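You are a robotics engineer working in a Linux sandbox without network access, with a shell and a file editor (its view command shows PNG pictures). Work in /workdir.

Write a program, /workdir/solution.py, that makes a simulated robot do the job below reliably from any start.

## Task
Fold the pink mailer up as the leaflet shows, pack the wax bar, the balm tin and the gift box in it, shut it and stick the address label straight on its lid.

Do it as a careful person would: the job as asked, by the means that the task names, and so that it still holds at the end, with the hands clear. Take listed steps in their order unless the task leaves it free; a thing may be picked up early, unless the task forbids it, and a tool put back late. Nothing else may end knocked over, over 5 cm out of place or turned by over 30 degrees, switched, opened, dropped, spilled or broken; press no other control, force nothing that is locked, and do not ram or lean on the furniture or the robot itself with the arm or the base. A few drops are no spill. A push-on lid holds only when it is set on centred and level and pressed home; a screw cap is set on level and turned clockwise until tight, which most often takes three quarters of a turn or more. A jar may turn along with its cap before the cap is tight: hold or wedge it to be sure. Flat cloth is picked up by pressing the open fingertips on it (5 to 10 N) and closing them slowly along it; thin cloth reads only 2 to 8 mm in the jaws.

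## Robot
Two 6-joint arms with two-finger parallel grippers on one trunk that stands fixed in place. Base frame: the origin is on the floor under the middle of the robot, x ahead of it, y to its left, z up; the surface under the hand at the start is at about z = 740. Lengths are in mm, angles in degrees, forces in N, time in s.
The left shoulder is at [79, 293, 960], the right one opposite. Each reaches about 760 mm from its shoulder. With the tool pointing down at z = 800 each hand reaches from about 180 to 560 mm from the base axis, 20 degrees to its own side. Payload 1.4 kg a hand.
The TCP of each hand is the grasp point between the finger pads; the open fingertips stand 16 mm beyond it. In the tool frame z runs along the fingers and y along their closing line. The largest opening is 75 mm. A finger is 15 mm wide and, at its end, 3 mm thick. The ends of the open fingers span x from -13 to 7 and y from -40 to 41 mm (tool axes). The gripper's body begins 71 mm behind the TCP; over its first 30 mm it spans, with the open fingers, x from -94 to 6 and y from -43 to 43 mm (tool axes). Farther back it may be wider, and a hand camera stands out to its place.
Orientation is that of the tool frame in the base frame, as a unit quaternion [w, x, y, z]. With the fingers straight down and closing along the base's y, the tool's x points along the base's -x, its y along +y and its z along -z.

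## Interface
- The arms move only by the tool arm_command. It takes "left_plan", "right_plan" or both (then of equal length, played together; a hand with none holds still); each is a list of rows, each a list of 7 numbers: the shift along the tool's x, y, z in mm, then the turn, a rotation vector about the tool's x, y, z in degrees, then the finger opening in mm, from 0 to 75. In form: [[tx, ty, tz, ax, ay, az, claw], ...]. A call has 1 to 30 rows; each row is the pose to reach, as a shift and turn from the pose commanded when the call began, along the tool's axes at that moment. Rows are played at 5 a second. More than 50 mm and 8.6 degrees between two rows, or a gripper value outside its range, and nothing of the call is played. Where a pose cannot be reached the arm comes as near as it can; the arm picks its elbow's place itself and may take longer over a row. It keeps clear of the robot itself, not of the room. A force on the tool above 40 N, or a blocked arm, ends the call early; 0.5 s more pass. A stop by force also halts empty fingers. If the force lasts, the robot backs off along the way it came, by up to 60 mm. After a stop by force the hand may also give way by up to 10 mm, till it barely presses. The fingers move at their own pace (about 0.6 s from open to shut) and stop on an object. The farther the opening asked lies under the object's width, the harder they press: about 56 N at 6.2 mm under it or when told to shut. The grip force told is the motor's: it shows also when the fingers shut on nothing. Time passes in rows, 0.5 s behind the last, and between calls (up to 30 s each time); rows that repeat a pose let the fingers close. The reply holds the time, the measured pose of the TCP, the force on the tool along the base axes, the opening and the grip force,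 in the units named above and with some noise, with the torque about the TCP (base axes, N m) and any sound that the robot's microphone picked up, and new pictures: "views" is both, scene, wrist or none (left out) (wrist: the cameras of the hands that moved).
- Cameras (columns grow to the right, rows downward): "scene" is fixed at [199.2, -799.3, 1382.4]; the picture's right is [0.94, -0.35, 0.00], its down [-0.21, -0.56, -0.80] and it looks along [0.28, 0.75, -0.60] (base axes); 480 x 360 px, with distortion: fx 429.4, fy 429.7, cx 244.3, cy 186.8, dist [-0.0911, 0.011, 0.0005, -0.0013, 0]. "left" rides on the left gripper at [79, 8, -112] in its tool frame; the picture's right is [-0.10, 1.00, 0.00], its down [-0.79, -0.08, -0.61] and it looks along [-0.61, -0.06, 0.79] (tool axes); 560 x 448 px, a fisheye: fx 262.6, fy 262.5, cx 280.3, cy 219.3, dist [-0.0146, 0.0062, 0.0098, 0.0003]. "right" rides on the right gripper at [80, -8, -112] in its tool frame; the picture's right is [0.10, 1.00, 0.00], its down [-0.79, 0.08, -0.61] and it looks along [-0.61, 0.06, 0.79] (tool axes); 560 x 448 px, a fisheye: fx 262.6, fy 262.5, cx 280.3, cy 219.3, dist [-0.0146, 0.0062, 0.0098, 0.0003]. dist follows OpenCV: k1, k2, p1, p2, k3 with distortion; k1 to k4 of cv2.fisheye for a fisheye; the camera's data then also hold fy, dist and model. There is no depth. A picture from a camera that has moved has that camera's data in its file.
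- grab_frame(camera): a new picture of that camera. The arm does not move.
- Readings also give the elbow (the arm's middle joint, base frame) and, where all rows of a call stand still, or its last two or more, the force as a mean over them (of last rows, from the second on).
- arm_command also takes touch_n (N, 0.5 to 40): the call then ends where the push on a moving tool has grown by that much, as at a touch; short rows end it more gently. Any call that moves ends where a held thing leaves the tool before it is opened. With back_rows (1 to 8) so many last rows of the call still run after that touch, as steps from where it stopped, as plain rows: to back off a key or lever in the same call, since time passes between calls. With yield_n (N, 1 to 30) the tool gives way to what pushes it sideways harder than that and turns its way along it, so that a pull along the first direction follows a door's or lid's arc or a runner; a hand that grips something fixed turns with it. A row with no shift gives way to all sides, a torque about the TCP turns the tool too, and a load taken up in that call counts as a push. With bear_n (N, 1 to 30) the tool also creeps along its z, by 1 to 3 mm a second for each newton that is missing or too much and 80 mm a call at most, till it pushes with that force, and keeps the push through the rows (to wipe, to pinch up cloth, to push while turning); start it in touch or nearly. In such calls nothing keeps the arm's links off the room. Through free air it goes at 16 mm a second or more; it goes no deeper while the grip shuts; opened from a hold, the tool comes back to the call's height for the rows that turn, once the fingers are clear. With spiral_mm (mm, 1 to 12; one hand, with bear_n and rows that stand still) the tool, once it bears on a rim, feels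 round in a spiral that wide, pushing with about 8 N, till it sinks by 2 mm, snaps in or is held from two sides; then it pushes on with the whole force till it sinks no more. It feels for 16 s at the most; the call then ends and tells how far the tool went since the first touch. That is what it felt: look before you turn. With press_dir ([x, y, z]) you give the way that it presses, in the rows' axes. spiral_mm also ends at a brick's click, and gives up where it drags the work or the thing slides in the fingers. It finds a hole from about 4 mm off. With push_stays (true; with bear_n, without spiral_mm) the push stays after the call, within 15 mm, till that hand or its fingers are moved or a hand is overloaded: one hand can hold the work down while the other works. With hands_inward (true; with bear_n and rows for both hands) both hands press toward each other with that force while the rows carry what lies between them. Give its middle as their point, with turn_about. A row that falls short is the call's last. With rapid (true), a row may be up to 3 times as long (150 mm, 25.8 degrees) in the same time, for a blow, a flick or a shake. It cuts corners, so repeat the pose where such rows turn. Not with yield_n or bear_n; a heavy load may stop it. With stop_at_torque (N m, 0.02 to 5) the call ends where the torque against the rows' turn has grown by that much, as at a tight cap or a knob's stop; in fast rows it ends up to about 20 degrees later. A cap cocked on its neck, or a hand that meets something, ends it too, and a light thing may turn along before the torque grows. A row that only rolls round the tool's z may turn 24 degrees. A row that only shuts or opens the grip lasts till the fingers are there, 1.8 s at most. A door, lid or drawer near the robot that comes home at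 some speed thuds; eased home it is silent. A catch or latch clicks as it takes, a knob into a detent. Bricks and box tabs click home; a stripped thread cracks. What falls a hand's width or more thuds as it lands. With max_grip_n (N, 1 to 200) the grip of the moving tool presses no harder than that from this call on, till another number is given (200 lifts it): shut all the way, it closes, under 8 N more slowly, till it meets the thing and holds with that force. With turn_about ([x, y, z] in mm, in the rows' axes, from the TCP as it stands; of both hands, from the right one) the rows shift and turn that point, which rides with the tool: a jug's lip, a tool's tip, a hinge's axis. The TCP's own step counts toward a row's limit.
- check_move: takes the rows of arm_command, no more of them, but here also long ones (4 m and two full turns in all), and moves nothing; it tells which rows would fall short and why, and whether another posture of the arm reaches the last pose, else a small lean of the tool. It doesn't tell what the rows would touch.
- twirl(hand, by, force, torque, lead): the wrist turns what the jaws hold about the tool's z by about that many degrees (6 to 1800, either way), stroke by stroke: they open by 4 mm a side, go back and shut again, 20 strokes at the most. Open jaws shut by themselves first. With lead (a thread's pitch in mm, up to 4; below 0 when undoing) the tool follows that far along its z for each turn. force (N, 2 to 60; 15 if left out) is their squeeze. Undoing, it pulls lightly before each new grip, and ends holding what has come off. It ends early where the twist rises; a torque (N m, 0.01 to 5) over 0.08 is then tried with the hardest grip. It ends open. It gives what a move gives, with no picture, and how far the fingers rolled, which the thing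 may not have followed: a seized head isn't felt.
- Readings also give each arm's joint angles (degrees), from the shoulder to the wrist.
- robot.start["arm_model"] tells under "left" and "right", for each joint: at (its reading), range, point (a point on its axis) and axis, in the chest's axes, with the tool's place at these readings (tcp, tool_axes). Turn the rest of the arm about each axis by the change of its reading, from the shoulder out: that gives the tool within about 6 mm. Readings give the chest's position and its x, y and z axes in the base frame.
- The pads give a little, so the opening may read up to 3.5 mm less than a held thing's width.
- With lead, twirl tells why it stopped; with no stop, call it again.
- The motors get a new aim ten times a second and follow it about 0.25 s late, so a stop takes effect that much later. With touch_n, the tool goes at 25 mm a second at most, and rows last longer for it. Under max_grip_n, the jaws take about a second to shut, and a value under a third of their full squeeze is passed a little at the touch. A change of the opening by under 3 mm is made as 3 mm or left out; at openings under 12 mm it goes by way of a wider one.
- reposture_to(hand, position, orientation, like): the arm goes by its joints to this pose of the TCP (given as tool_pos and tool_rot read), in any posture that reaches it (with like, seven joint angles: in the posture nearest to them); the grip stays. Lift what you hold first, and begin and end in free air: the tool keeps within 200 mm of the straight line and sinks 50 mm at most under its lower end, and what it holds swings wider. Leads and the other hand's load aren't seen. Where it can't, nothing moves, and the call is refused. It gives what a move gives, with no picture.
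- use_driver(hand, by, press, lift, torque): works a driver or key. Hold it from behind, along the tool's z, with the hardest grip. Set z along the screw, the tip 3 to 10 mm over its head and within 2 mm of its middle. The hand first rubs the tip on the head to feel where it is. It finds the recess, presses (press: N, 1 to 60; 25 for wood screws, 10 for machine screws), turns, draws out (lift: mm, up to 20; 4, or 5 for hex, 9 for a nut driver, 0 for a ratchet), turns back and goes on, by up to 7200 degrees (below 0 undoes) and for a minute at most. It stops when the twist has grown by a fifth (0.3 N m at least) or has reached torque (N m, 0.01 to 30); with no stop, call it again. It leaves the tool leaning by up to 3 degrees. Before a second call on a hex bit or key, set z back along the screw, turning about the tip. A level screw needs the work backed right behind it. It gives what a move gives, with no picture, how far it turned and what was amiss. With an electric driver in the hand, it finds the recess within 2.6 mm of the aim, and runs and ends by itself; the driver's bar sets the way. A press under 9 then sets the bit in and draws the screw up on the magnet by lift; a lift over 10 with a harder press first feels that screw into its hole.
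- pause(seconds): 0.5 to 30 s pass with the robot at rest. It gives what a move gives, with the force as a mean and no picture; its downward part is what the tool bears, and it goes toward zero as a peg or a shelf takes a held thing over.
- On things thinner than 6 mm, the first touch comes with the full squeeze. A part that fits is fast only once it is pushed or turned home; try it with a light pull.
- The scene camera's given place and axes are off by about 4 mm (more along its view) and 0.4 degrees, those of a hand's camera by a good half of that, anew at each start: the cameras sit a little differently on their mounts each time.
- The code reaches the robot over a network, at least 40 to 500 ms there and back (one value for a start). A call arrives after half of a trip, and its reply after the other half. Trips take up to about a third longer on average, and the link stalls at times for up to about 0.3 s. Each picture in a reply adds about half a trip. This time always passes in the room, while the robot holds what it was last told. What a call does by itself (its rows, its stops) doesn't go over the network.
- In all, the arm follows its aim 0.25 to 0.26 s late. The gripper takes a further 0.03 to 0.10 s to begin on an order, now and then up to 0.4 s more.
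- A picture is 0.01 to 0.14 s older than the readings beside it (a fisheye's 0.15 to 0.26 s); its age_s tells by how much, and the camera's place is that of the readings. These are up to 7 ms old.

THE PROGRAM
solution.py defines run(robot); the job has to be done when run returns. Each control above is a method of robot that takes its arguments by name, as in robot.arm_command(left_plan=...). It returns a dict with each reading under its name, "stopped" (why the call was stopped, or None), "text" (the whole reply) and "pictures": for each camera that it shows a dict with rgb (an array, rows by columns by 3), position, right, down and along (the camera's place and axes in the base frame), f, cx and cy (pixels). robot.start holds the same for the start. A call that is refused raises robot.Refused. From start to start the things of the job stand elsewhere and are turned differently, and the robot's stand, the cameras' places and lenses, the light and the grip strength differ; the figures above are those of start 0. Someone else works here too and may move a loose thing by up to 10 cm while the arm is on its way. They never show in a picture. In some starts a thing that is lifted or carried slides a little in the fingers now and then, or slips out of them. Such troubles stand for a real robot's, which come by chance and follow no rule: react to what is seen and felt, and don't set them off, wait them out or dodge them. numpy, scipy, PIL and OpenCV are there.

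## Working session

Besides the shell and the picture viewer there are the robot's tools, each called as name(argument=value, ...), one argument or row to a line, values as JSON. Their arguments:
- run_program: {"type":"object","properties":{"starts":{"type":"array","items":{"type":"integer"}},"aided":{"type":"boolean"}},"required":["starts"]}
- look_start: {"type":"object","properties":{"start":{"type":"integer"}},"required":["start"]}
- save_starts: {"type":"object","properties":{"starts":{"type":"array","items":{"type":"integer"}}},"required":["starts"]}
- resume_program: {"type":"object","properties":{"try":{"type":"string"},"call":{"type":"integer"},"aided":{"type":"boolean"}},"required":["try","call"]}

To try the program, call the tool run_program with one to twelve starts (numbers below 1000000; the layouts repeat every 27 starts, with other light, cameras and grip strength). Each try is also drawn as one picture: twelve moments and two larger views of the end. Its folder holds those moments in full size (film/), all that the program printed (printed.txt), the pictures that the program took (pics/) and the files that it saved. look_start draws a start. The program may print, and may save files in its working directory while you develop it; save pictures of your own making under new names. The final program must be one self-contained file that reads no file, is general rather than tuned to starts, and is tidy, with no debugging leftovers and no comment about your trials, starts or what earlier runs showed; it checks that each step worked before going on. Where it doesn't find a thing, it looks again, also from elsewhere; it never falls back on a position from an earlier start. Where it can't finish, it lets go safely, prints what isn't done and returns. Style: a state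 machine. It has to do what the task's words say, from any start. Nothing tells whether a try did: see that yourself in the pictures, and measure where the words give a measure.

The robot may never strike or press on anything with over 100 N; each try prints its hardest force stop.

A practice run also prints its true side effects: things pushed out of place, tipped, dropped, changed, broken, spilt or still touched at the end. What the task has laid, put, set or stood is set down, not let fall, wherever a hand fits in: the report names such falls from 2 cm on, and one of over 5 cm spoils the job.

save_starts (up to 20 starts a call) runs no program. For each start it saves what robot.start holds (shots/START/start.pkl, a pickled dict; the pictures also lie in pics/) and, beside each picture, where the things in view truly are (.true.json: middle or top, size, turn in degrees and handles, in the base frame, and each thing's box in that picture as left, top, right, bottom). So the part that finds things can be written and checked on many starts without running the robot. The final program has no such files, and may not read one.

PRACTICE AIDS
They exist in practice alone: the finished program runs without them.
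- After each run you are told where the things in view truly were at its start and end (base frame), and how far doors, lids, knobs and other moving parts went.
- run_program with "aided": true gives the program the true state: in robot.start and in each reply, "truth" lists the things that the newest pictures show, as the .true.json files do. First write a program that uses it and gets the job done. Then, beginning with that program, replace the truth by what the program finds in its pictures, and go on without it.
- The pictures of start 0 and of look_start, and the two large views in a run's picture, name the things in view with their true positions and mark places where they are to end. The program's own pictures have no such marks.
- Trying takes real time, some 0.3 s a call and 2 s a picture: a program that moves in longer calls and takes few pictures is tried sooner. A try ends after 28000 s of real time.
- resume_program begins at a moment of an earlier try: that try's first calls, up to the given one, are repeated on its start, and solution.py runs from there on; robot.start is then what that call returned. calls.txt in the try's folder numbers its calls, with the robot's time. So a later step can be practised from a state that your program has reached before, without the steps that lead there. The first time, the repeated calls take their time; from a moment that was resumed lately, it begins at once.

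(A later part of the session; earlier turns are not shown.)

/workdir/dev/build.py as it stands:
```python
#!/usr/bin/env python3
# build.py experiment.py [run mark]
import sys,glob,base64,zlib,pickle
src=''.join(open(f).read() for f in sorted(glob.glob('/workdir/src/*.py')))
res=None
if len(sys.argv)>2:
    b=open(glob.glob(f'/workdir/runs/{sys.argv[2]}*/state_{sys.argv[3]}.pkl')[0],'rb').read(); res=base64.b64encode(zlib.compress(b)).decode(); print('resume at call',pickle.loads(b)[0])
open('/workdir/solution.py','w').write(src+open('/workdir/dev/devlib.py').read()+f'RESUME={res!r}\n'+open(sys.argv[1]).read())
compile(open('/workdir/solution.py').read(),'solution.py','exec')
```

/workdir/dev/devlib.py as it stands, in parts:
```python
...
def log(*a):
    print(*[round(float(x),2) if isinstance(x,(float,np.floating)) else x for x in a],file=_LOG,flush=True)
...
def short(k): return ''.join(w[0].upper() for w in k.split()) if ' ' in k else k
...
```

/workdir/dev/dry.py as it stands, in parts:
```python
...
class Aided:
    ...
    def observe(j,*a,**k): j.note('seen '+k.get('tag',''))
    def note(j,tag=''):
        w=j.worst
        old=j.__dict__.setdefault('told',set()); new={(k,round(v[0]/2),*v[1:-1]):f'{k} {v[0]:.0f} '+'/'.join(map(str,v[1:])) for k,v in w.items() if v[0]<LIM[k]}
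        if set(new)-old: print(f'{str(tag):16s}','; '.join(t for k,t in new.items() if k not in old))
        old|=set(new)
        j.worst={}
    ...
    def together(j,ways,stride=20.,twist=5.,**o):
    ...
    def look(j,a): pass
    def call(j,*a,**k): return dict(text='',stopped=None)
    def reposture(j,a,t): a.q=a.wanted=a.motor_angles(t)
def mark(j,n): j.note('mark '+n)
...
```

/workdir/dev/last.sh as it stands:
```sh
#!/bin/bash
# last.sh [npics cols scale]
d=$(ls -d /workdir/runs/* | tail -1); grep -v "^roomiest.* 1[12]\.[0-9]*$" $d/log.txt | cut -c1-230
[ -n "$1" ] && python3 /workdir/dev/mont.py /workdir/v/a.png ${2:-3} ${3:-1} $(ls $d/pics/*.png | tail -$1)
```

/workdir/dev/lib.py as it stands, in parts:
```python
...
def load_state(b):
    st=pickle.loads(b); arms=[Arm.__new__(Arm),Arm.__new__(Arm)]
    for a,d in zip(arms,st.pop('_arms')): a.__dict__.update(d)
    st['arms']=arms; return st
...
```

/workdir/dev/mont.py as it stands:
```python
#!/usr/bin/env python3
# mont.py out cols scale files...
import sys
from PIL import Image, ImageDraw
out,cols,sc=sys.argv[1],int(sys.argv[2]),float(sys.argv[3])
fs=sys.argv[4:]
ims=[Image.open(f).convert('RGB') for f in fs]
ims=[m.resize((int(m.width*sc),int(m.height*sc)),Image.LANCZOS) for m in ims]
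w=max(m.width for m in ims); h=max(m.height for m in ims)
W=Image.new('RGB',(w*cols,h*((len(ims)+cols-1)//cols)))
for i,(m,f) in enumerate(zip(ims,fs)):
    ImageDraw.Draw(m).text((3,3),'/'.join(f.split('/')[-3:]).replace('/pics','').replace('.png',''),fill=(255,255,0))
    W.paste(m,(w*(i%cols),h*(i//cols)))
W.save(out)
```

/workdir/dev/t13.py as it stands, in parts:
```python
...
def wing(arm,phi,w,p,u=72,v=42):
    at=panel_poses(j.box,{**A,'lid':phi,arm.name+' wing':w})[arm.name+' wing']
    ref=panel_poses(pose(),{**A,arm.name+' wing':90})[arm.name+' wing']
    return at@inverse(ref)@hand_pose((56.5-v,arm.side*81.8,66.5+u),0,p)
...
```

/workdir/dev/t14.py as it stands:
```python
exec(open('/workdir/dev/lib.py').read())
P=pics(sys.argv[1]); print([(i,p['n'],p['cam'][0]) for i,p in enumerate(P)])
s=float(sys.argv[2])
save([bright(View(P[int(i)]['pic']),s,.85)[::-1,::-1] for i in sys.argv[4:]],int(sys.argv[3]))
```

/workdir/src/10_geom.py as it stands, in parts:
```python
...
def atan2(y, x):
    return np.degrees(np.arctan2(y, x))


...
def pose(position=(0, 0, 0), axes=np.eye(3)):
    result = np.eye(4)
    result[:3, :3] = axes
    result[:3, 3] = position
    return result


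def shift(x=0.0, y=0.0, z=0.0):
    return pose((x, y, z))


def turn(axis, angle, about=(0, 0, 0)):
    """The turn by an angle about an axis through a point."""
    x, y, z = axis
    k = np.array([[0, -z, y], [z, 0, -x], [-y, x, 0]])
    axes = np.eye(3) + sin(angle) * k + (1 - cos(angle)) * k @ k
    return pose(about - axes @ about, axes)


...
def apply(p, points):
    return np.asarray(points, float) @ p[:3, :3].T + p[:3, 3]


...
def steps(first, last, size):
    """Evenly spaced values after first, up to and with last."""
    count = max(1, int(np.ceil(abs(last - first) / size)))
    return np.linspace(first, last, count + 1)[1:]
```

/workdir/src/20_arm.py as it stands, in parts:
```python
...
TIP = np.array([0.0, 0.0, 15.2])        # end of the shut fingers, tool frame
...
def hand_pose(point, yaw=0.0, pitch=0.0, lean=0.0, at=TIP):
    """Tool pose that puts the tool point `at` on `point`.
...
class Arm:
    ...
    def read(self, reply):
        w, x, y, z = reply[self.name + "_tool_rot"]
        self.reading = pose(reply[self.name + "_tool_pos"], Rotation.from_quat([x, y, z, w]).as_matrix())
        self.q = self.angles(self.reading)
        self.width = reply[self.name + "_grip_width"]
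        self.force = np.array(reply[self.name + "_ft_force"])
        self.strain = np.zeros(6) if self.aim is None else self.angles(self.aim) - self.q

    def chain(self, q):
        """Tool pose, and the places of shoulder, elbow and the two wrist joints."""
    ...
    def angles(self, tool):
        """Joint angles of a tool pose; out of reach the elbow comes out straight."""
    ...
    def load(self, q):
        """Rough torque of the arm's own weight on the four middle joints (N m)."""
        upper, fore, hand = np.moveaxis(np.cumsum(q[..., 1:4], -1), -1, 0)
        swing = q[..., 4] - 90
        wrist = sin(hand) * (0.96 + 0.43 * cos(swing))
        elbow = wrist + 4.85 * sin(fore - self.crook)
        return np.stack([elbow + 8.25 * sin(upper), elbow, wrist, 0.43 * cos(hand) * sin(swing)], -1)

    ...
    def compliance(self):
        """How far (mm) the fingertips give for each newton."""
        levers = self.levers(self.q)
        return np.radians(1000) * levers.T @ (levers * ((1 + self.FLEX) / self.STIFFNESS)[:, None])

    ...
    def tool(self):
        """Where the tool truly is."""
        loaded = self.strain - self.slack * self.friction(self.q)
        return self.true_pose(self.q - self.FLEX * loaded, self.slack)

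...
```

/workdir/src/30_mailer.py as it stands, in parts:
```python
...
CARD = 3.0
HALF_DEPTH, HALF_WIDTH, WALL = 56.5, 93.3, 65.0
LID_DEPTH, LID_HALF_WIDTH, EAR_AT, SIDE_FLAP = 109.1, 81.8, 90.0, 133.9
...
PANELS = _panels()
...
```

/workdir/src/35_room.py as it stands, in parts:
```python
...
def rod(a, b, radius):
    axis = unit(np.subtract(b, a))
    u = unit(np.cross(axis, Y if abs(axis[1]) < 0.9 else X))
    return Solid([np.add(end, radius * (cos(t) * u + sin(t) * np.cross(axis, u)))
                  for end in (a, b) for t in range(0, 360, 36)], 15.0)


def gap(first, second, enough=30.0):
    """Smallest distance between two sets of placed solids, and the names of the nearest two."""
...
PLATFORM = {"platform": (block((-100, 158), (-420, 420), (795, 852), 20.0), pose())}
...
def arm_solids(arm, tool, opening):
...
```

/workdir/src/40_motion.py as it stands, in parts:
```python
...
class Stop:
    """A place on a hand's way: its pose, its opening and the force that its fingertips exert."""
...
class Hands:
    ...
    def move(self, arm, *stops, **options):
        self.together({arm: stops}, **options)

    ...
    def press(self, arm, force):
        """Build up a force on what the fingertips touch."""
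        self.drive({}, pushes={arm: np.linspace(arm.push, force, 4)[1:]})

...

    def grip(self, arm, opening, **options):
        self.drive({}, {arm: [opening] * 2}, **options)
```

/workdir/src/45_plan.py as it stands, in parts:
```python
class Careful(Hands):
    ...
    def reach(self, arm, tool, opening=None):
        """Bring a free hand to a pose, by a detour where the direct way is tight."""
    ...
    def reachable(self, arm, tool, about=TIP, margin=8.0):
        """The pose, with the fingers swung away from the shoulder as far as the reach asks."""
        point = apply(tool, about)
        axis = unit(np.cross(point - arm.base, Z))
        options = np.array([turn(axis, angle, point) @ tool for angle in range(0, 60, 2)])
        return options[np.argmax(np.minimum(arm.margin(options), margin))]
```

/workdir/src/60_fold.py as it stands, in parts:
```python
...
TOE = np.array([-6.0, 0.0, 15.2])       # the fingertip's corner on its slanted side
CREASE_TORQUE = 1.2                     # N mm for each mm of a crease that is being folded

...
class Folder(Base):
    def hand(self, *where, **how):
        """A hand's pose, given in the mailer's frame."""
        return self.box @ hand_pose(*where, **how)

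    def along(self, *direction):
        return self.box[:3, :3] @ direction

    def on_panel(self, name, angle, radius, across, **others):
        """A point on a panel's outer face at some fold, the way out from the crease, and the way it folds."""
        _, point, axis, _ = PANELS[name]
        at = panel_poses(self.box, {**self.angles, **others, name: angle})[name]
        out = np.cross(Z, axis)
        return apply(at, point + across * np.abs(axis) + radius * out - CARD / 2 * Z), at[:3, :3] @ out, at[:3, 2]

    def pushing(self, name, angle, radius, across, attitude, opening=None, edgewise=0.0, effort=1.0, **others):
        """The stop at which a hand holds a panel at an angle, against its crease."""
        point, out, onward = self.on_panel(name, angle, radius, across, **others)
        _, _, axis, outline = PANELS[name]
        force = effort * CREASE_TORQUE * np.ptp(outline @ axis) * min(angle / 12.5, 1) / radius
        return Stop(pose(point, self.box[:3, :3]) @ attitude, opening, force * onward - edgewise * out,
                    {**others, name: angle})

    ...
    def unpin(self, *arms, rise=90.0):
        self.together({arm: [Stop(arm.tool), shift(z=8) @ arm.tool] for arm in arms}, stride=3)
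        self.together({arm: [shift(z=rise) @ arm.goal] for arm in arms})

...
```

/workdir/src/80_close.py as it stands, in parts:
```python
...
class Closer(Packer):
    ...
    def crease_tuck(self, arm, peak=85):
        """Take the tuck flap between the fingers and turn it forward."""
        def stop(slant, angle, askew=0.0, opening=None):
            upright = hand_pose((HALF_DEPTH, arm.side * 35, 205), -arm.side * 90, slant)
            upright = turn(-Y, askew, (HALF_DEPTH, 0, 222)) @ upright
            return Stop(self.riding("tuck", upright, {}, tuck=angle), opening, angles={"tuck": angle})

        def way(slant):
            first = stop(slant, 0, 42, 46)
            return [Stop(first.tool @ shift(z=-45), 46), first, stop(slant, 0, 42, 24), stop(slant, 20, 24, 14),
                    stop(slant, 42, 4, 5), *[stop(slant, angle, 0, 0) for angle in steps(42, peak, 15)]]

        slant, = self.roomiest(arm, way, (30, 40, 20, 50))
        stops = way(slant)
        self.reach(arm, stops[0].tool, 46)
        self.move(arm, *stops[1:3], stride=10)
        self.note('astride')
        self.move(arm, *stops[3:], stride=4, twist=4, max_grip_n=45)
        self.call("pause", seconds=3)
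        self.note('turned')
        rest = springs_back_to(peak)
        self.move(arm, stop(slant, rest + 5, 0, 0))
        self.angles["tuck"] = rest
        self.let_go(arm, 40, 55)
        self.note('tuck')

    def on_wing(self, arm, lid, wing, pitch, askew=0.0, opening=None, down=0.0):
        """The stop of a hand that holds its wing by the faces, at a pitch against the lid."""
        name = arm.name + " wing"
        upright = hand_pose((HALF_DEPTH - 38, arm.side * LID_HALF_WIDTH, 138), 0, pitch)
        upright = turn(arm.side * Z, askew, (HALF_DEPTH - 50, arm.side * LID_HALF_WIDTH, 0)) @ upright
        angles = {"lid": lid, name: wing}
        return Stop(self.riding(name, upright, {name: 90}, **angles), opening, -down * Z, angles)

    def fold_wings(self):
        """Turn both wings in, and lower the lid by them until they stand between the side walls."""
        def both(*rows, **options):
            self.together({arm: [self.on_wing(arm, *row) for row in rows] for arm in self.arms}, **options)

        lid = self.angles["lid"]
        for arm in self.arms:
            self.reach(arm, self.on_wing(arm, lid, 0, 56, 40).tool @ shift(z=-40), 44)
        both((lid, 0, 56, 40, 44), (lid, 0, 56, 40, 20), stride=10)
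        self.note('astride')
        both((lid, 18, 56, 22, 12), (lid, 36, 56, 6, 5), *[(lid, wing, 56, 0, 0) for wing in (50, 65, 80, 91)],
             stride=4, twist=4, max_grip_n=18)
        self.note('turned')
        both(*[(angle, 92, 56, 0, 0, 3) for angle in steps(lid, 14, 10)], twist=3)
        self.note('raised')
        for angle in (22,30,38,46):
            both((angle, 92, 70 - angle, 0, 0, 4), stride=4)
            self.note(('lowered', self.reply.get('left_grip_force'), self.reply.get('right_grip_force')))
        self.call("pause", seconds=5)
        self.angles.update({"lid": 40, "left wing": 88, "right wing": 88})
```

```bash
cd /workdir && python3 - <<'E'
s=open('src/80_close.py').read()
i=s.index("        for angle in (22,30,38,46):")
s=s[:i]+'''        self.call("pause", seconds=3)
        both((0, 92, 56, 0, 0), *[(-4, wing, 56, 0, 0) for wing in (75, 58)], stride=6, twist=4)
        self.angles.update({"lid": -4, "left wing": 55, "right wing": 55})
        self.together({arm: [Stop(arm.goal, 24)] * 3 + [arm.goal @ shift(z=-45)] for arm in self.arms})

    def lid_force(self, point, lid, lid_effort, tuck_effort):
        """The force at a point on the tuck flap that bends the creases of both lid and tuck."""
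        levers = [np.cross(self.along(0, -1, 0), point - self.on_panel("lid", lid, radius, 0)[0]) for radius in (0, LID_DEPTH)]
        return np.linalg.pinv(levers) @ [lid_effort, tuck_effort] * CREASE_TORQUE * 2 * LID_HALF_WIDTH

    def on_corner(self, arm, lid, tuck, wing, lid_effort=0.0, tuck_effort=0.0, wing_effort=0.0):
        """The stop of a hand with one fingertip on the tuck flap and the other on its wing."""
        name = arm.name + " wing"
        axes = self.box[:3, :3] @ (turn(-Y, lid) @ hand_pose((0, 0, 0), 0, 20 - 0.5 * lid, -arm.side * 45))[:3, :3]
        top, _, down = self.on_panel("tuck", tuck, 28, arm.side * 52, lid=lid)
        flank, _, inward = self.on_panel(name, wing, 28, 0, lid=lid)
        top, flank = [point - 6 * abs(axes[:, 0] @ way) * way for point, way in ((top, down), (flank, inward))]
        opening = min((flank - top) @ inward / (arm.side * axes[:, 1] @ inward), 74)
        push = self.lid_force(top, lid, lid_effort, tuck_effort) / 2 + 4 * wing_effort * inward
        return Stop(pose(top, axes) @ shift(0, arm.side * opening / 2, -TIP[2]), opening, push,
                    {"lid": lid, "tuck": tuck, name: wing})

    def lower_lid(self):
        """Press the tuck flap and both wings in, and bring the lid forward until the wings are between the walls."""
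        def both(*rows, **options):
            self.together({arm: [self.on_corner(arm, *row) for row in rows] for arm in self.arms}, **options)

        lid, tuck = self.angles["lid"], self.angles["tuck"]
        for arm in self.arms:
            first = self.on_corner(arm, lid, tuck, 50)
            self.reach(arm, first.tool @ shift(z=-50), first.opening)
        both((lid, tuck, 50), stride=10)
        self.note('touch')
        both((lid + 3, 70, 70, 0.2, 0.7, 0.5), (lid + 5, 95, 78, 0.3, 1, 0.7), (lid + 5, 112, 78, 0.3, 1.1, 0.7),
             (lid + 5, 130, 78, 0.3, 1.2, 0.7), stride=3)
        self.call("pause", seconds=4)
        self.note('creased')
        both((10, 102, 80, 0.4, 0.7, 0.7), (12, 102, 99, 0.6, 0.8, 1), stride=3)
        self.note('wings')
        for angle in (22, 32, 42, 50):
            both((angle, 100, 99, 1, 0.8, 1), stride=4)
            self.note(angle)
        self.call("pause", seconds=4)
        both((50, 98, 78, 1, 0.6), (48, 70, 65), stride=3)
        self.note('relaxed')
        self.angles.update({"lid": 45, "tuck": 76, "left wing": 88, "right wing": 88})
        self.together({arm: [arm.goal @ shift(z=-50)] for arm in self.arms})

    def on_ridge(self, arm, lid, tuck, down=0.0):
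        """The stop of a hand astride the crease between lid and tuck flap."""
        front = self.on_panel("tuck", tuck, 41, arm.side * 20, lid=lid)[0]
        back = self.on_panel("lid", lid, LID_DEPTH - 41, arm.side * 20)[0]
        span = (back - front) @ self.box[:3, :3]
        attitude = turn(-Y, atan2(span[2], span[0])) @ hand_pose((0, 0, 0), -arm.side * 90, 10)
        return Stop(pose((front + back) / 2, self.box[:3, :3]) @ attitude, min(np.linalg.norm(span), 74), -down * Z,
                    {"lid": lid, "tuck": tuck})

    def tuck_in(self, arm):
        """Squeeze the tuck flap under the lid, and lower it behind the front wall."""
        lid, tuck = self.angles["lid"], self.angles["tuck"]
        first = self.on_ridge(arm, lid, tuck)
        self.reach(arm, shift(z=50) @ first.tool, first.opening)
        self.move(arm, first, stride=10)
        self.note('astride')
        self.move(arm, *[self.on_ridge(arm, np.interp(angle, (tuck, 120), (lid, 50)), angle, 3) for angle in steps(tuck, 120, 8)],
                  stride=3, max_grip_n=20)
        self.note('squeezed')
        for angle in (58, 66):
            self.move(arm, self.on_ridge(arm, angle, 120, 5), stride=3)
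            self.note(angle)
        self.angles.update(lid=66, tuck=104)
'''
open('src/80_close.py','w').write(s)
E
cat > exp/e15.py <<'E'
class Job(Aided,Closer): pass
def experiment(j):
    L,R=j.arms
    if DRY:
        j.angles={k:90 for k in PANELS}; j.things.pop('items'); j.angles.update({'lid':2,'tuck':47,'left wing':53,'right wing':53})
        for a in j.arms: j.reposture(a,j.hand((-42,a.side*78,115),0,70)); a.opening=14
    j.together({a:[pose(j.along(-10,a.side*70,30))@a.goal] for a in j.arms})
    j.lower_lid(); j.observe(L,R); j.call('pause',seconds=10); j.observe(L,R); mark(j,'lowered')
    j.reach(L,j.reachable(L,j.hand((-60,190,130),-70,45)),75)
    j.tuck_in(R); j.observe(L,R); mark(j,'tucked')
E
python3 dev/dry.py exp/e15.py 404 0 -3 404 -120 0
```

```text
===== 404.0 0.0 -3.0
touch            finger 3 tip 1/tuck/r/swing
===== 404.0 -120.0 0.0
    reach (0, 0, 0) [(2, 'joint', 2, 0), (11, 'tip 1', 'tuck', 9)]
touch            joint -2 r/2/0
```

```bash
cd /workdir && python3 dev/build.py exp/e15.py 044 end
```

```text
resume at call 324
```

resume_program(
  try="044_start13",
  call=324,
  aided=true,
)

```text
start 13: the program ran to its end; ended at 780 s after 3 calls; force stops 0; side effects: none; picture: runs/046_start13/film.png
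truly, at the start (base frame, mm): pink mailer middle [380.0, -39.0, 741.0], turned -100.0 degrees; wax bar middle [434.0, 320.0, 753.0], turned -90.0 degrees; pink mailer inside top [384.0, -39.0, 743.0], turned -100.0 degrees; balm tin middle [346.0, 315.0, 753.0], turned -79.0 degrees; gift box middle [522.0, 325.0, 753.0], turned -83.0 degrees; address label middle [439.0, -390.0, 815.0], turned -100.0 degrees; pink mailer left inner wall middle [415.0, 155.0, 741.0], turned to 0.0 degrees (shut 90.0, open 0.0); pink mailer left wall top middle [409.0, 121.0, 741.0], turned to 0.0 degrees (shut 90.0, open 0.0); pink mailer left front ear middle [315.0, 90.0, 741.0], turned to -0.0 degrees (shut 90.0, open 0.0); order tray middle [434.0, 320.0, 744.0], turned -87.0 degrees; pink mailer left outer wall middle [403.0, 85.0, 741.0], turned to -0.0 degrees (shut 90.0, open 0.0); label feeder middle [476.0, -396.0, 777.0], turned -100.0 degrees; pink mailer left back ear middle [487.0, 59.0, 741.0], turned to 0.0 degrees (shut 90.0, open 0.0); pink mailer right inner wall middle [345.0, -233.0, 741.0], turned to 0.0 degrees (shut 90.0, open 0.0); pink mailer front wall middle [293.0, -23.0, 741.0], turned to 0.0 degrees (shut 90.0, open 0.0); pink mailer right wall top middle [351.0, -198.0, 741.0], turned to 0.0 degrees (shut 90.0, open 0.0)
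truly, at the end (base frame, mm): pink mailer middle [404.0, -3.0, 741.0], turned -93.0 degrees; wax bar middle [397.0, 1.0, 752.0], turned 2.0 degrees; pink mailer inside top [408.0, -3.0, 743.0], turned -93.0 degrees; address label middle [439.0, -390.0, 815.0], turned -100.0 degrees; pink mailer right lid wing middle [431.0, -101.0, 860.0], turned to 54.3 degrees (shut 90.0, open 0.0); pink mailer right wall top middle [399.0, -93.0, 807.0], turned to 87.8 degrees (shut 90.0, open 0.0); pink mailer left lid wing middle [442.0, 91.0, 860.0], turned to 53.4 degrees (shut 90.0, open 0.0); pink mailer left wall top middle [409.0, 87.0, 807.0], turned to 88.3 degrees (shut 90.0, open 0.0); pink mailer right front ear middle [367.0, -91.0, 773.0], turned to 89.5 degrees (shut 90.0, open 0.0); pink mailer right outer wall middle [399.0, -97.0, 774.0], turned to 89.6 degrees (shut 90.0, open 0.0); pink mailer right inner wall middle [399.0, -90.0, 775.0], turned to 91.5 degrees (shut 90.0, open 0.0); pink mailer left outer wall middle [409.0, 90.0, 774.0], turned to 89.6 degrees (shut 90.0, open 0.0); pink mailer left inner wall middle [409.0, 83.0, 775.0], turned to 91.0 degrees (shut 90.0, open 0.0); pink mailer tuck flap middle [430.0, -5.0, 935.0], turned to 44.4 degrees (shut 90.0, open 0.0); pink mailer front wall middle [347.0, 0.0, 774.0], turned to 89.4 degrees (shut 90.0, open 0.0); pink mailer lid middle [456.0, -6.0, 861.0], turned to 2.5 degrees (shut 90.0, open 0.0)
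truly, parts that move: pink mailer left inner wall turns from 90 (shut) to 0 (open) degrees: 0 at the start, 0 to 91 on the way, 91 at the end; pink mailer left wall top turns from 90 (shut) to 0 (open) degrees: 0 at the start, 0 to 88.3 on the way, 88.3 at the end; pink mailer left front ear turns from 90 (shut) to 0 (open) degrees: -0 at the start, -0 to 89.5 on the way, 89.5 at the end; pink mailer left outer wall turns from 90 (shut) to 0 (open) degrees: -0 at the start, -0 to 89.6 on the way, 89.6 at the end; pink mailer left back ear turns from 90 (shut) to 0 (open) degrees: 0 at the start, 0 to 0 on the way, 0 at the end; pink mailer right inner wall turns from 90 (shut) to 0 (open) degrees: 0 at the start, 0 to 91.5 on the way, 91.5 at the end; pink mailer front wall turns from 90 (shut) to 0 (open) degrees: 0 at the start, 0 to 89.4 on the way, 89.4 at the end; pink mailer right wall top turns from 90 (shut) to 0 (open) degrees: 0 at the start, 0 to 87.8 on the way, 87.8 at the end
CRASH
```

```bash
cd /workdir && dev/last.sh
```

```text
  ! 325 right hand out of reach, approached as far as the arm can: row 8 (row 8: the arm would meet the robot's body; short by 4.0 mm and 0.0 degrees)
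Traceback (most recent call last):
  File "solution.py", line 1482, in run
    try: experiment(j)
  File "solution.py", line 1555, in experiment
    j.together({a:[pose(j.along(-10,a.side*70,30))@a.goal] for a in j.arms})
  File "solution.py", line 808, in together
    self.play(runs, **options)
  File "solution.py", line 791, in play
    self.drive(*[{arm: rows[:, i, part] for i, arm in enumerate(runs)} for part in (slice(6), 6, slice(7, 10))],
  File "solution.py", line 786, in drive
    raise (Slipped if slipped else Trouble)(f"the arm was stopped: {why}")
<run_path>.Trouble: the arm was stopped: out of reach

== mark end 327 t 780.1
real 3.99 cpu 0.91 pics 0
```

```bash
cd /workdir && cat > dev/t16.py <<'E'
exec(open('/workdir/dev/lib.py').read())
for r in('045','046'):
  n,st,truth,ang=pickle.load(open(glob.glob(f'/workdir/runs/{r}*/state_end.pkl')[0],'rb')); st=load_state(pickle.dumps(st))
  j=Folder.__new__(Folder); j.__dict__.update(st); L,R=j.left,j.right=j.arms
  for a in (L,R):
    S=arm_solids(a,a.reading,a.width); sh,el,_,_=a.chain(a.q)[1]
    own={'col':(rod(a.base-108*Z,a.base+35*Z,45),pose()),'upper':(rod(sh,el,30),pose()),**PLATFORM}
    S.pop('forearm')
    print(a.name,a.q,apply(a.reading,TIP),[gap(S,{k:v},150) for k,v in own.items()])
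E
python3 dev/t16.py
```

```text
left [ 51.2  19.2 150.7 -52.  135.8  27.3] [389.   75.6 843.8] [(np.float64(95.57969677478661), 'wrist', 'col'), (np.float64(98.36864725723257), 'wrist', 'upper'), (np.float64(49.961601735399256), 'camera', 'platform')]
right [ 55.5  19.1 147.3 -42.2 145.8  27.3] [378.2 -82.2 844.8] [(np.float64(98.66881618116048), 'wrist', 'col'), (np.float64(96.75859768848738), 'wrist', 'upper'), (np.float64(38.30858584673052), 'camera', 'platform')]
left [ 46.5  -7.4 165.2 -41.8 131.5  24.8] [355.2 143.4 884.8] [(np.float64(39.99558751091257), 'wrist', 'col'), (np.float64(37.90178515814938), 'wrist', 'upper'), (np.float64(23.248597401818188), 'camera', 'platform')]
right [ 55.1  -5.6 161.2 -31.  145.2  27.4] [ 337.4 -142.8  882.2] [(np.float64(54.514190947729496), 'wrist', 'col'), (np.float64(46.01115442085313), 'wrist', 'upper'), (np.float64(4.130777268137052), 'camera', 'platform')]
```

```bash
cd /workdir && sed -i 's/j.together({a:\[pose(j.along(-10,a.side\*70,30))@a.goal\] for a in j.arms})/j.together({a:[j.hand((-60,a.side*130,150),0,35)] for a in j.arms})/' exp/e15.py && python3 dev/dry.py exp/e15.py 404 0 -3 && python3 dev/build.py exp/e15.py 044 end
```

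```text
===== 404.0 0.0 -3.0
resume at call 324
```

resume_program(
  try="044_start13",
  call=324,
  aided=true,
)

```text
start 13: the program ran to its end; ended at 843 s after 23 calls; force stops 0; side effects: none; picture: runs/047_start13/film.png
truly, at the start (base frame, mm): pink mailer middle [380.0, -39.0, 741.0], turned -100.0 degrees; wax bar middle [434.0, 320.0, 753.0], turned -90.0 degrees; pink mailer inside top [384.0, -39.0, 743.0], turned -100.0 degrees; balm tin middle [346.0, 315.0, 753.0], turned -79.0 degrees; gift box middle [522.0, 325.0, 753.0], turned -83.0 degrees; address label middle [439.0, -390.0, 815.0], turned -100.0 degrees; pink mailer left inner wall middle [415.0, 155.0, 741.0], turned to 0.0 degrees (shut 90.0, open 0.0); pink mailer left wall top middle [409.0, 121.0, 741.0], turned to 0.0 degrees (shut 90.0, open 0.0); pink mailer left front ear middle [315.0, 90.0, 741.0], turned to -0.0 degrees (shut 90.0, open 0.0); order tray middle [434.0, 320.0, 744.0], turned -87.0 degrees; pink mailer left outer wall middle [403.0, 85.0, 741.0], turned to -0.0 degrees (shut 90.0, open 0.0); label feeder middle [476.0, -396.0, 777.0], turned -100.0 degrees; pink mailer left back ear middle [487.0, 59.0, 741.0], turned to 0.0 degrees (shut 90.0, open 0.0); pink mailer right inner wall middle [345.0, -233.0, 741.0], turned to 0.0 degrees (shut 90.0, open 0.0); pink mailer front wall middle [293.0, -23.0, 741.0], turned to 0.0 degrees (shut 90.0, open 0.0); pink mailer right wall top middle [351.0, -198.0, 741.0], turned to 0.0 degrees (shut 90.0, open 0.0)
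truly, at the end (base frame, mm): pink mailer middle [419.0, -4.0, 741.0], turned -93.0 degrees; wax bar middle [409.0, 1.0, 752.0], turned 1.0 degrees; address label middle [439.0, -390.0, 815.0], turned -100.0 degrees; pink mailer right lid wing middle [413.0, -86.0, 827.0], turned to 88.1 degrees (shut 90.0, open 0.0); pink mailer right wall top middle [414.0, -94.0, 807.0], turned to 88.9 degrees (shut 90.0, open 0.0); pink mailer tuck flap middle [366.0, 0.0, 877.0], turned to 53.0 degrees (shut 90.0, open 0.0); pink mailer right outer wall middle [413.0, -97.0, 774.0], turned to 89.6 degrees (shut 90.0, open 0.0); pink mailer right inner wall middle [414.0, -90.0, 775.0], turned to 90.5 degrees (shut 90.0, open 0.0); pink mailer left lid wing middle [423.0, 79.0, 827.0], turned to 88.1 degrees (shut 90.0, open 0.0); pink mailer left wall top middle [424.0, 87.0, 807.0], turned to 88.5 degrees (shut 90.0, open 0.0); pink mailer lid middle [434.0, -4.0, 844.0], turned to 45.2 degrees (shut 90.0, open 0.0); pink mailer left outer wall middle [425.0, 90.0, 774.0], turned to 89.6 degrees (shut 90.0, open 0.0); pink mailer left inner wall middle [424.0, 83.0, 775.0], turned to 90.9 degrees (shut 90.0, open 0.0); pink mailer front wall middle [362.0, 0.0, 774.0], turned to 89.5 degrees (shut 90.0, open 0.0); order tray middle [434.0, 320.0, 744.0], turned -87.0 degrees; pink mailer back wall middle [475.0, -7.0, 774.0], turned to 91.2 degrees (shut 90.0, open 0.0)
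truly, parts that move: pink mailer left inner wall turns from 90 (shut) to 0 (open) degrees: 0 at the start, 0 to 91.1 on the way, 90.9 at the end; pink mailer left wall top turns from 90 (shut) to 0 (open) degrees: 0 at the start, 0 to 88.5 on the way, 88.5 at the end; pink mailer left front ear turns from 90 (shut) to 0 (open) degrees: -0 at the start, -0 to -0 on the way, -0 at the end; pink mailer left outer wall turns from 90 (shut) to 0 (open) degrees: -0 at the start, -0 to 89.6 on the way, 89.6 at the end; pink mailer left back ear turns from 90 (shut) to 0 (open) degrees: 0 at the start, 0 to 0 on the way, 0 at the end; pink mailer right inner wall turns from 90 (shut) to 0 (open) degrees: 0 at the start, 0 to 91.5 on the way, 90.5 at the end; pink mailer front wall turns from 90 (shut) to 0 (open) degrees: 0 at the start, 0 to 89.5 on the way, 89.5 at the end; pink mailer right wall top turns from 90 (shut) to 0 (open) degrees: 0 at the start, 0 to 88.9 on the way, 88.9 at the end
CRASH
```

```bash
cd /workdir && dev/last.sh
```

```text
[328] touch [404.0, -3.0, 741.0] -3.0 0 back=91 lid=2 tuck=44 LW=53 LO=90 LT=88 LI=91 RW=54 RO=90 RT=88 RI=92 | l (40,77,175) (-1,0,0) F(-2,0,0) w70 r (41,-78,175) (0,-2,0) F(-1,-1,0) w70
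[330] creased [404.0, -3.0, 744.0] -3.0 3 lid=18 tuck=91 LW=68 RW=65 | l (33,69,154) (7,-2,16) F(-3,5,8) w54 r (33,-70,153) (7,2,15) F(-3,-4,8) w55
  ! 331 stopped in row 8 (left hand): the held thing left the tool; the commanded pose is now the measured one
[334] wings [404.0, -3.0, 741.0] -3.0 0 back=90 lid=20 tuck=77 LW=94 RW=94 RT=89 | l (23,68,159) (9,3,9) F(1,6,4) w38 r (23,-68,159) (10,-2,8) F(0,-6,4) w39
[335] 22 [404.0, -3.0, 742.0] -3.0 0 lid=30 | l (7,68,151) (8,2,8) F(-1,5,5) w38 r (7,-68,151) (8,-2,8) F(-1,-7,4) w39
[336] 32 [410.0, -3.0, 741.0] -3.0 0 front=90 lid=44 tuck=69 LW=91 RW=90 | l (-7,68,136) (7,2,5) F(0,4,2) w38 r (-6,-68,136) (8,-3,5) F(0,-4,1) w38
[337] 42 [413.0, -4.0, 741.0] -3.0 0 lid=53 tuck=66 LW=88 RW=88 | l (-16,69,122) (8,3,4) F(0,4,2) w38 r (-15,-69,123) (9,-3,5) F(0,-3,1) w38
[338] 50 [418.0, -3.0, 741.0] -3.0 0 lid=60 tuck=57 | l (-18,69,112) (13,3,5) F(-1,3,1) w40 r (-18,-68,114) (13,-2,7) F(0,-3,2) w38
[340] relaxed [419.0, -4.0, 741.0] -3.0 0 lid=49 tuck=55 | l (-32,75,117) (-1,0,1) F(0,0,-1) w65 r (-32,-75,116) (-1,0,0) F(-1,1,-1) w63
[343] seen  [419.6   0.3] -3.35 front=90 back=90 lid=45 tuck=53 LW=88 LO=90 LT=88 LI=91 RW=88 RO=90 RT=89 RI=90
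[346] seen  [419.6   0.3] -3.35 front=90 back=90 lid=45 tuck=53 LW=88 LO=90 LT=88 LI=91 RW=88 RO=90 RT=89 RI=90
== mark lowered 346 t 837.8
    (0, 0, 0) [(-68, 'joint', 3, 23)]
    (0, 0, 80) [(-68, 'joint', 3, 29)]
    (0, 60, 0) [(-68, 'joint', 3, 29), (5, 'camera', 'platform', 3)]
    (0, 60, 80) [(-68, 'joint', 3, 31), (5, 'camera', 'platform', 5)]
Traceback (most recent call last):
  File "solution.py", line 1482, in run
    try: experiment(j)
  File "solution.py", line 1558, in experiment
    j.tuck_in(R); j.observe(L,R); mark(j,'tucked')
  File "solution.py", line 1417, in tuck_in
    self.reach(arm, shift(z=50) @ first.tool, first.opening)
  File "solution.py", line 899, in reach
    for corner in corners(*self.roomiest(arm, way, (0, 60, 130), (0, 60), (0, 80))):
  File "solution.py", line 1495, in roomiest
    try: b=super().roomiest(arm,way,*ch)
  File "solution.py", line 883, in roomiest
    raise Trouble(f"there is no room for the {arm.name} hand")
<run_path>.Trouble: there is no room for the right hand

== mark end 347 t 842.8
real 86.81 cpu 3.25 pics 4
```

```bash
cd /workdir && python3 - <<'E'
s=open('src/80_close.py').read()
i=s.index("    def on_ridge(")
s=s[:i]+'''    def on_ridge(self, arm, lid, tuck, lean=0.0, down=0.0, astride=True):
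        """The stop of a hand with one fingertip on the tuck flap and the other on the lid, or else wide open."""
        axes = self.box[:3, :3] @ (turn(-Y, lean) @ hand_pose((0, 0, 0), -arm.side * 90, 38))[:3, :3]
        front = self.on_panel("tuck", tuck, 44, arm.side * 10, lid=lid)[0]
        back, _, inward = self.on_panel("lid", lid, 0, 0)
        opening = min((back - front) @ inward / (arm.side * axes[:, 1] @ inward), 74) if astride else 74
        return Stop(pose(front, axes) @ shift(-6, arm.side * opening / 2, -TIP[2]), opening, -down * Z,
                    {"lid": lid, "tuck": tuck})

    def tuck_in(self, arm):
        """Squeeze the tuck flap under the lid, and lower it behind the front wall."""
        lid, tuck = self.angles["lid"], self.angles["tuck"]
        first = self.on_ridge(arm, lid, tuck, 5, 0, False)
        self.reach(arm, shift(z=25) @ first.tool, first.opening)
        self.move(arm, first, stride=8)
        self.note('touch')
        for angle in (70, 85, 100):
            self.move(arm, self.on_ridge(arm, lid + 2, angle, 5, 3, False), stride=3)
            self.note(angle)
        self.move(arm, *[self.on_ridge(arm, 50, angle, 10, 3) for angle in (100, 110, 122)], stride=3, max_grip_n=20)
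        self.note('squeezed')
        for angle in (58, 67):
            self.move(arm, self.on_ridge(arm, angle, 120, angle - 40, 5), stride=3)
            self.note(angle)
        self.angles.update(lid=67, tuck=102)
        self.move(arm, self.on_ridge(arm, 67, 98, 27, 2), stride=3)
        self.note('eased')
        self.move(arm, Stop(shift(z=25) @ arm.goal, 74), shift(z=70) @ arm.goal, stride=6)
        self.note('off')

    def press_lid(self, arm):
        attitude = hand_pose((0, 0, 0), -arm.side * 45, 20, 0, (6, 0, TIP[2]))
        stops = [self.pushing("lid", angle, 88, arm.side * 10, attitude, 0, 0, effort)
                 for angle, effort in ((self.angles["lid"] - 8, 0), (74, 1.5), (82, 1.5), (90, 2))]
        self.reach(arm, shift(z=20) @ stops[0].tool, 0)
        for stop in stops:
            self.move(arm, stop, stride=4)
            self.note('pressing')
        for force in (8, 14):
            self.press(arm, -force * Z)
            self.note(force)
        self.call("pause", seconds=4)
        self.unpin(arm, rise=60)
        self.angles.update(lid=90, tuck=90)
'''
open('src/80_close.py','w').write(s)
E
cat > exp/e16.py <<'E'
class Job(Aided,Closer): pass
def experiment(j):
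    L,R=j.arms
    if DRY:
        j.angles={k:90 for k in PANELS}; j.things.pop('items'); j.angles.update({'lid':45,'tuck':53})
        for a in j.arms: j.reposture(a,j.on_corner(a,48,70,65).tool@shift(z=-50)); a.opening=64
    j.reach(L,j.reachable(L,j.hand((-60,190,130),-70,45)),75)
    j.tuck_in(R); j.observe(L,R); mark(j,'tucked')
    j.press_lid(R); j.observe(L,R); j.call('pause',seconds=30); j.observe(L); mark(j,'shut')
    j.reach(R,j.reachable(R,hand_pose((400,-390,900),0,10)),75); j.look(R)
    j.reach(R,hand_pose((390,-390,850),0,45),75); j.look(R)
    j.reach(R,hand_pose((420,-330,850),-60,35),75); j.look(R)
    if not DRY: log(j.robot.truth['address label'],j.robot.truth['label feeder'],j.robot.truth['pink mailer lid'],j.robot.truth['pink mailer'])
E
python3 dev/dry.py exp/e16.py 419 0 -3 404 -120 0 && python3 dev/build.py exp/e16.py 047 lowered
```

```text
===== 419.0 0.0 -3.0
eased            finger -0 tip 1/front/r/0
seen             finger -1 tip 1/lid/r/0
===== 404.0 -120.0 0.0
eased            finger -0 tip 1/front/r/0
seen             finger -1 tip -1/lid/r/0
resume at call 346
```

```bash
cd /workdir && sed -i 's/(58, 67)/(58, 65)/; s/lid=67/lid=65/; s/arm, 67, 98, 27/arm, 65, 98, 25/' src/80_close.py && python3 dev/build.py exp/e16.py 047 lowered
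```

```text
resume at call 346
```

resume_program(
  try="047_start13",
  call=346,
  aided=true,
)

```text
start 13: the program ran to its end; ended at 943 s after 33 calls; force stops 0; side effects: none; picture: runs/048_start13/film.png
truly, at the start (base frame, mm): pink mailer middle [380.0, -39.0, 741.0], turned -100.0 degrees; wax bar middle [434.0, 320.0, 753.0], turned -90.0 degrees; pink mailer inside top [384.0, -39.0, 743.0], turned -100.0 degrees; balm tin middle [346.0, 315.0, 753.0], turned -79.0 degrees; gift box middle [522.0, 325.0, 753.0], turned -83.0 degrees; address label middle [439.0, -390.0, 815.0], turned -100.0 degrees; pink mailer left inner wall middle [415.0, 155.0, 741.0], turned to 0.0 degrees (shut 90.0, open 0.0); pink mailer left wall top middle [409.0, 121.0, 741.0], turned to 0.0 degrees (shut 90.0, open 0.0); pink mailer left front ear middle [315.0, 90.0, 741.0], turned to -0.0 degrees (shut 90.0, open 0.0); order tray middle [434.0, 320.0, 744.0], turned -87.0 degrees; pink mailer left outer wall middle [403.0, 85.0, 741.0], turned to -0.0 degrees (shut 90.0, open 0.0); label feeder middle [476.0, -396.0, 777.0], turned -100.0 degrees; pink mailer left back ear middle [487.0, 59.0, 741.0], turned to 0.0 degrees (shut 90.0, open 0.0); pink mailer right inner wall middle [345.0, -233.0, 741.0], turned to 0.0 degrees (shut 90.0, open 0.0); pink mailer front wall middle [293.0, -23.0, 741.0], turned to 0.0 degrees (shut 90.0, open 0.0); pink mailer right wall top middle [351.0, -198.0, 741.0], turned to 0.0 degrees (shut 90.0, open 0.0)
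truly, at the end (base frame, mm): wax bar middle [418.0, 2.0, 752.0], turned 2.0 degrees; gift box middle [418.0, -49.0, 752.0], turned -180.0 degrees; address label middle [439.0, -390.0, 815.0], turned -100.0 degrees; label feeder middle [476.0, -396.0, 777.0], turned -100.0 degrees; pink mailer left wall top middle [435.0, 87.0, 807.0], turned to 88.5 degrees (shut 90.0, open 0.0); pink mailer left lid wing middle [430.0, 79.0, 804.0], turned to 88.6 degrees (shut 90.0, open 0.0); pink mailer left outer wall middle [435.0, 90.0, 774.0], turned to 89.6 degrees (shut 90.0, open 0.0); order tray middle [434.0, 320.0, 744.0], turned -87.0 degrees; pink mailer tuck flap middle [356.0, 1.0, 835.0], turned to 42.1 degrees (shut 90.0, open 0.0); pink mailer lid middle [434.0, -4.0, 826.0], turned to 68.0 degrees (shut 90.0, open 0.0); pink mailer front wall middle [374.0, 0.0, 774.0], turned to 91.0 degrees (shut 90.0, open 0.0); pink mailer right wall top middle [425.0, -94.0, 807.0], turned to 88.8 degrees (shut 90.0, open 0.0); pink mailer right outer wall middle [425.0, -97.0, 774.0], turned to 89.6 degrees (shut 90.0, open 0.0); pink mailer right lid wing middle [421.0, -86.0, 804.0], turned to 88.6 degrees (shut 90.0, open 0.0); pink mailer right inner wall middle [425.0, -90.0, 775.0], turned to 90.5 degrees (shut 90.0, open 0.0); orange t-shirt middle [611.0, -569.0, 770.0], its own corners (two of the hem, then the upper outer ends) [[623.0, -601.0, 749.0], [629.0, -575.0, 741.0], [698.0, -511.0, 741.0], [512.0, -596.0, 742.0]], the middle of its top edge [595.0, -526.0, 742.0], 22% lying open
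truly, parts that move: pink mailer left inner wall turns from 90 (shut) to 0 (open) degrees: 0 at the start, 0 to 91.1 on the way, 90.9 at the end; pink mailer left wall top turns from 90 (shut) to 0 (open) degrees: 0 at the start, 0 to 88.5 on the way, 88.5 at the end; pink mailer left front ear turns from 90 (shut) to 0 (open) degrees: -0 at the start, -0 to -0 on the way, -0 at the end; pink mailer left outer wall turns from 90 (shut) to 0 (open) degrees: -0 at the start, -0 to 89.6 on the way, 89.6 at the end; pink mailer left back ear turns from 90 (shut) to 0 (open) degrees: 0 at the start, 0 to 0 on the way, 0 at the end; pink mailer right inner wall turns from 90 (shut) to 0 (open) degrees: 0 at the start, 0 to 91.5 on the way, 90.5 at the end; pink mailer front wall turns from 90 (shut) to 0 (open) degrees: 0 at the start, 0 to 91.2 on the way, 91 at the end; pink mailer right wall top turns from 90 (shut) to 0 (open) degrees: 0 at the start, 0 to 88.9 on the way, 88.8 at the end
```

```bash
cd /workdir && dev/last.sh
```

```text
[349] touch [419.0, -4.0, 741.0] -3.0 0 front=90 back=91 lid=45 tuck=53 LW=88 LT=88 LI=91 RW=88 RO=90 RT=89 RI=90 | l (-60,190,130) (0,0,0) F(-1,-1,-1) w75 r (-28,-5,145) (-1,0,-1) F(0,1,0) w74
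[350] 70 lid=51 tuck=67 | r (-32,-10,120) (-6,-4,-10) F(1,1,3) w74
[351] 85 lid=53 tuck=75 | r (-32,-11,108) (-12,-5,-11) F(-3,-1,2) w74
[352] 100 [423.0, -3.0, 741.0] -3.0 0 tuck=80 | r (-26,-9,105) (-14,-4,-7) F(-3,-1,2) w74
[353] squeezed [430.0, -3.0, 741.0] -2.0 0 lid=67 tuck=74 | r (-26,-8,95) (-16,-3,-7) F(-4,-1,4) w52
[354] 58 [431.0, -3.0, 741.0] -2.0 0 lid=77 tuck=66 | r (-30,-8,80) (-15,-3,-13) F(1,2,3) w52
[355] 65 lid=84 tuck=60 | r (-34,-11,68) (-16,-6,-16) F(1,2,2) w52
[356] eased [431.0, -4.0, 741.0] -2.0 0 lid=79 tuck=56 | r (-41,-13,74) (-9,-8,-13) F(1,1,0) w58
[357] off [432.0, -3.0, 741.0] -2.0 0 lid=66 tuck=53 LO=90 | r (-31,-5,159) (0,1,2) F(0,0,-1) w74
[359] seen  [433.6   0.9] -2.21 front=90 back=91 lid=66 tuck=53 LW=89 LO=90 LT=88 RFE=90 RW=89 RO=90 RT=89 RI=90
== mark tucked 359 t 868.8
[361] pressing RFE=90 | r (-15,-8,114) (1,-2,-1) F(1,0,1) w0
[362] pressing [430.0, -3.0, 741.0] -3.0 0 lid=80 | r (-30,-9,83) (-4,-3,-10) F(0,-1,2) w0
[363] pressing lid=86 tuck=50 | r (-31,-9,75) (-3,-3,-6) F(1,0,5) w0
[364] pressing tuck=39 | r (-32,-9,73) (-3,-3,5) F(-2,-2,13) w0
[365] 8 lid=87 tuck=38 | r (-31,-9,73) (-2,-3,5) F(0,-2,14) w0
[366] 14 tuck=35 | r (-31,-8,73) (-2,-2,5) F(0,-2,19) w0
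  (derived left outer 89.64
[371] seen  [431.5   0.2] -3.02 front=91 back=91 lid=68 tuck=42 LW=89 LT=88 RFE=90 RW=89 RO=90 RT=89 RI=90
  (derived left outer 89.64
[373] seen  [431.5   0.2] -3.02 front=91 back=91 lid=68 tuck=42 LW=89 LT=88 RFE=90 RW=89 RO=90 RT=89 RI=90
== mark shut 373 t 927.3
{'name': 'address label', 'centre': [439.0, -390.0, 815.0], 'size': [60.0, 90.0, 0.0], 'yaw': -100.0, 'tilt': 0, 'foot_top_z': [814.0, 816.0]} {'name': 'label feeder', 'centre': [476.0, -396.0, 777.0], 'size': [120.0, 118.0, 75.0]
== mark end 379 t 942.3
real 99.49 cpu 3.15 pics 8
```

```bash
cd /workdir && python3 - <<'E'
s=open('src/40_motion.py').read()
s=s.replace('''    def grip(self''','''    def steer(self, arm, stops, most=4.0, **options):
        """Go from stop to stop, and make up by force for what the fingertips fall short."""
        extra = np.zeros(3)
        for stop in stops:
            self.move(arm, Stop(stop.tool, stop.opening, stop.push + extra, stop.angles), **options)
            self.note(('steer', (stop.push + extra).round(1)))
            extra += 0.8 * np.linalg.solve(arm.compliance(), apply(arm.goal, TIP) - apply(arm.tool, TIP))
            extra *= min(1, most / (np.linalg.norm(extra) + 1e-9))

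    def grip(self''')
open('src/40_motion.py','w').write(s)
s=open('src/80_close.py').read()
i=s.index("    def on_ridge("); k=s.index("    def press_lid(")
s=s[:i]+'''    def bear_on_wall(self, arm):
        """Hold the mailer down with both fingertips on top of a side wall."""
        tool = self.hand((-10, arm.side * 90.5, WALL + CARD), -arm.side * 90, 55, 0, HEEL)
        self.reach(arm, pose(self.along(0, arm.side * 15, 30)) @ tool, 60)
        self.move(arm, shift(z=8) @ tool, Stop(tool, angles={arm.name + " top": 90, arm.name + " wing": 90}), stride=6)
        self.press(arm, self.along(0, -arm.side, -16))

    def on_ridge(self, arm, lid, tuck, lean, lid_effort, tuck_effort, astride=False):
        """The stop of a hand with one fingertip on the tuck flap and the other on the lid, or else wide open."""
        axes = self.box[:3, :3] @ (turn(-Y, lean) @ hand_pose((0, 0, 0), -arm.side * 90, 38))[:3, :3]
        front = self.on_panel("tuck", tuck, 43, arm.side * 10, lid=lid)[0]
        back, _, inward = self.on_panel("lid", lid, 0, 0)
        opening = min((back - front) @ inward / (arm.side * axes[:, 1] @ inward), 74) if astride else 74
        return Stop(pose(front, axes) @ pose(arm.side * opening / 2 * Y - HEEL), opening,
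                    self.lid_force(front, lid, lid_effort, tuck_effort), {"lid": lid, "tuck": tuck})

    def tuck_in(self, arm):
        """Push the tuck flap under the lid, and lower it behind the front wall."""
        lid, tuck = self.angles["lid"], self.angles["tuck"]
        first = self.on_ridge(arm, lid, tuck, 5, 0, 0)
        self.reach(arm, shift(z=25) @ first.tool, first.opening)
        self.move(arm, first, stride=8)
        self.note('touch')
        self.steer(arm, [self.on_ridge(arm, np.interp(angle, (tuck, 118), (lid, 50)), angle, angle / 6, 0.5,
                                       np.interp(angle, (tuck, 90, 118), (0.3, 1.1, 1.3)))
                         for angle in [*steps(tuck, 118, 10), 118]], stride=3)
        last = arm.push
        stops = [self.on_ridge(arm, angle, 118, 20, 0, 0, True) for angle in (50, 54, 58, 62, 65, 65)]
        for stop in stops:
            stop.push = 2 * self.on_panel("lid", 55, 0, 0)[2]
        stops[0].push = last
        self.steer(arm, stops, stride=3, max_grip_n=20)
        self.angles.update(lid=65, tuck=102)
        self.move(arm, self.on_ridge(arm, 66, 98, 20, 0, 0, True), stride=3)
        self.note('eased')
        self.move(arm, Stop(shift(z=25) @ arm.goal, 74), shift(z=70) @ arm.goal, stride=6)
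        self.note('off')

'''+s[k:]
s=s.replace("(6, 0, TIP[2])","HEEL")
open('src/80_close.py','w').write(s)
s=open('src/60_fold.py').read()
s=s.replace('''CREASE_TORQUE =''','''HEEL = np.array([6.0, 0.0, 15.2])       # and that on its straight side
CREASE_TORQUE =''',1)
open('src/60_fold.py','w').write(s)
E
cat > exp/e16.py <<'E'
class Job(Aided,Closer): pass
def experiment(j):
    L,R=j.arms
    if DRY:
        j.angles={k:90 for k in PANELS}; j.things.pop('items'); j.angles.update({'lid':45,'tuck':53})
        for a in j.arms: j.reposture(a,j.on_corner(a,48,70,65).tool@shift(z=-50)); a.opening=64
    j.bear_on_wall(L); j.observe(L)
    j.tuck_in(R); j.observe(L,R); mark(j,'tucked')
    if j.angles['tuck']<85: return
    j.press_lid(R); j.observe(L,R); j.unpin(L); j.call('pause',seconds=30); j.observe(L); mark(j,'shut')
E
python3 dev/dry.py exp/e16.py 419 0 -3 404 -120 0 && python3 dev/build.py exp/e16.py 047 lowered; python3 dev/t14.py 048 1 3 5 6 7
```

```text
===== 419.0 0.0 -3.0
seen             finger 0 tip 1/left wing/l/0
touch            finger 1 tip -1/left outer/l/swing
pressing         hands 15 knuckles/knuckles/0
seen             finger -1 tip 1/lid/r/0
seen             finger -1 tip 1/left top/l/0
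===== 404.0 -120.0 0.0
seen             finger 0 tip 1/left wing/l/0
touch            finger 1 tip -1/left outer/l/swing
pressing         hands 15 knuckles/knuckles/0
seen             finger -1 tip -1/lid/r/0
seen             finger -1 tip 1/left top/l/0
resume at call 346
[(0, 358, 'l'), (1, 359, 'r'), (2, 370, 'l'), (3, 371, 'r'), (4, 373, 'l'), (5, 375, 'r'), (6, 377, 'r'), (7, 379, 'r')]
```

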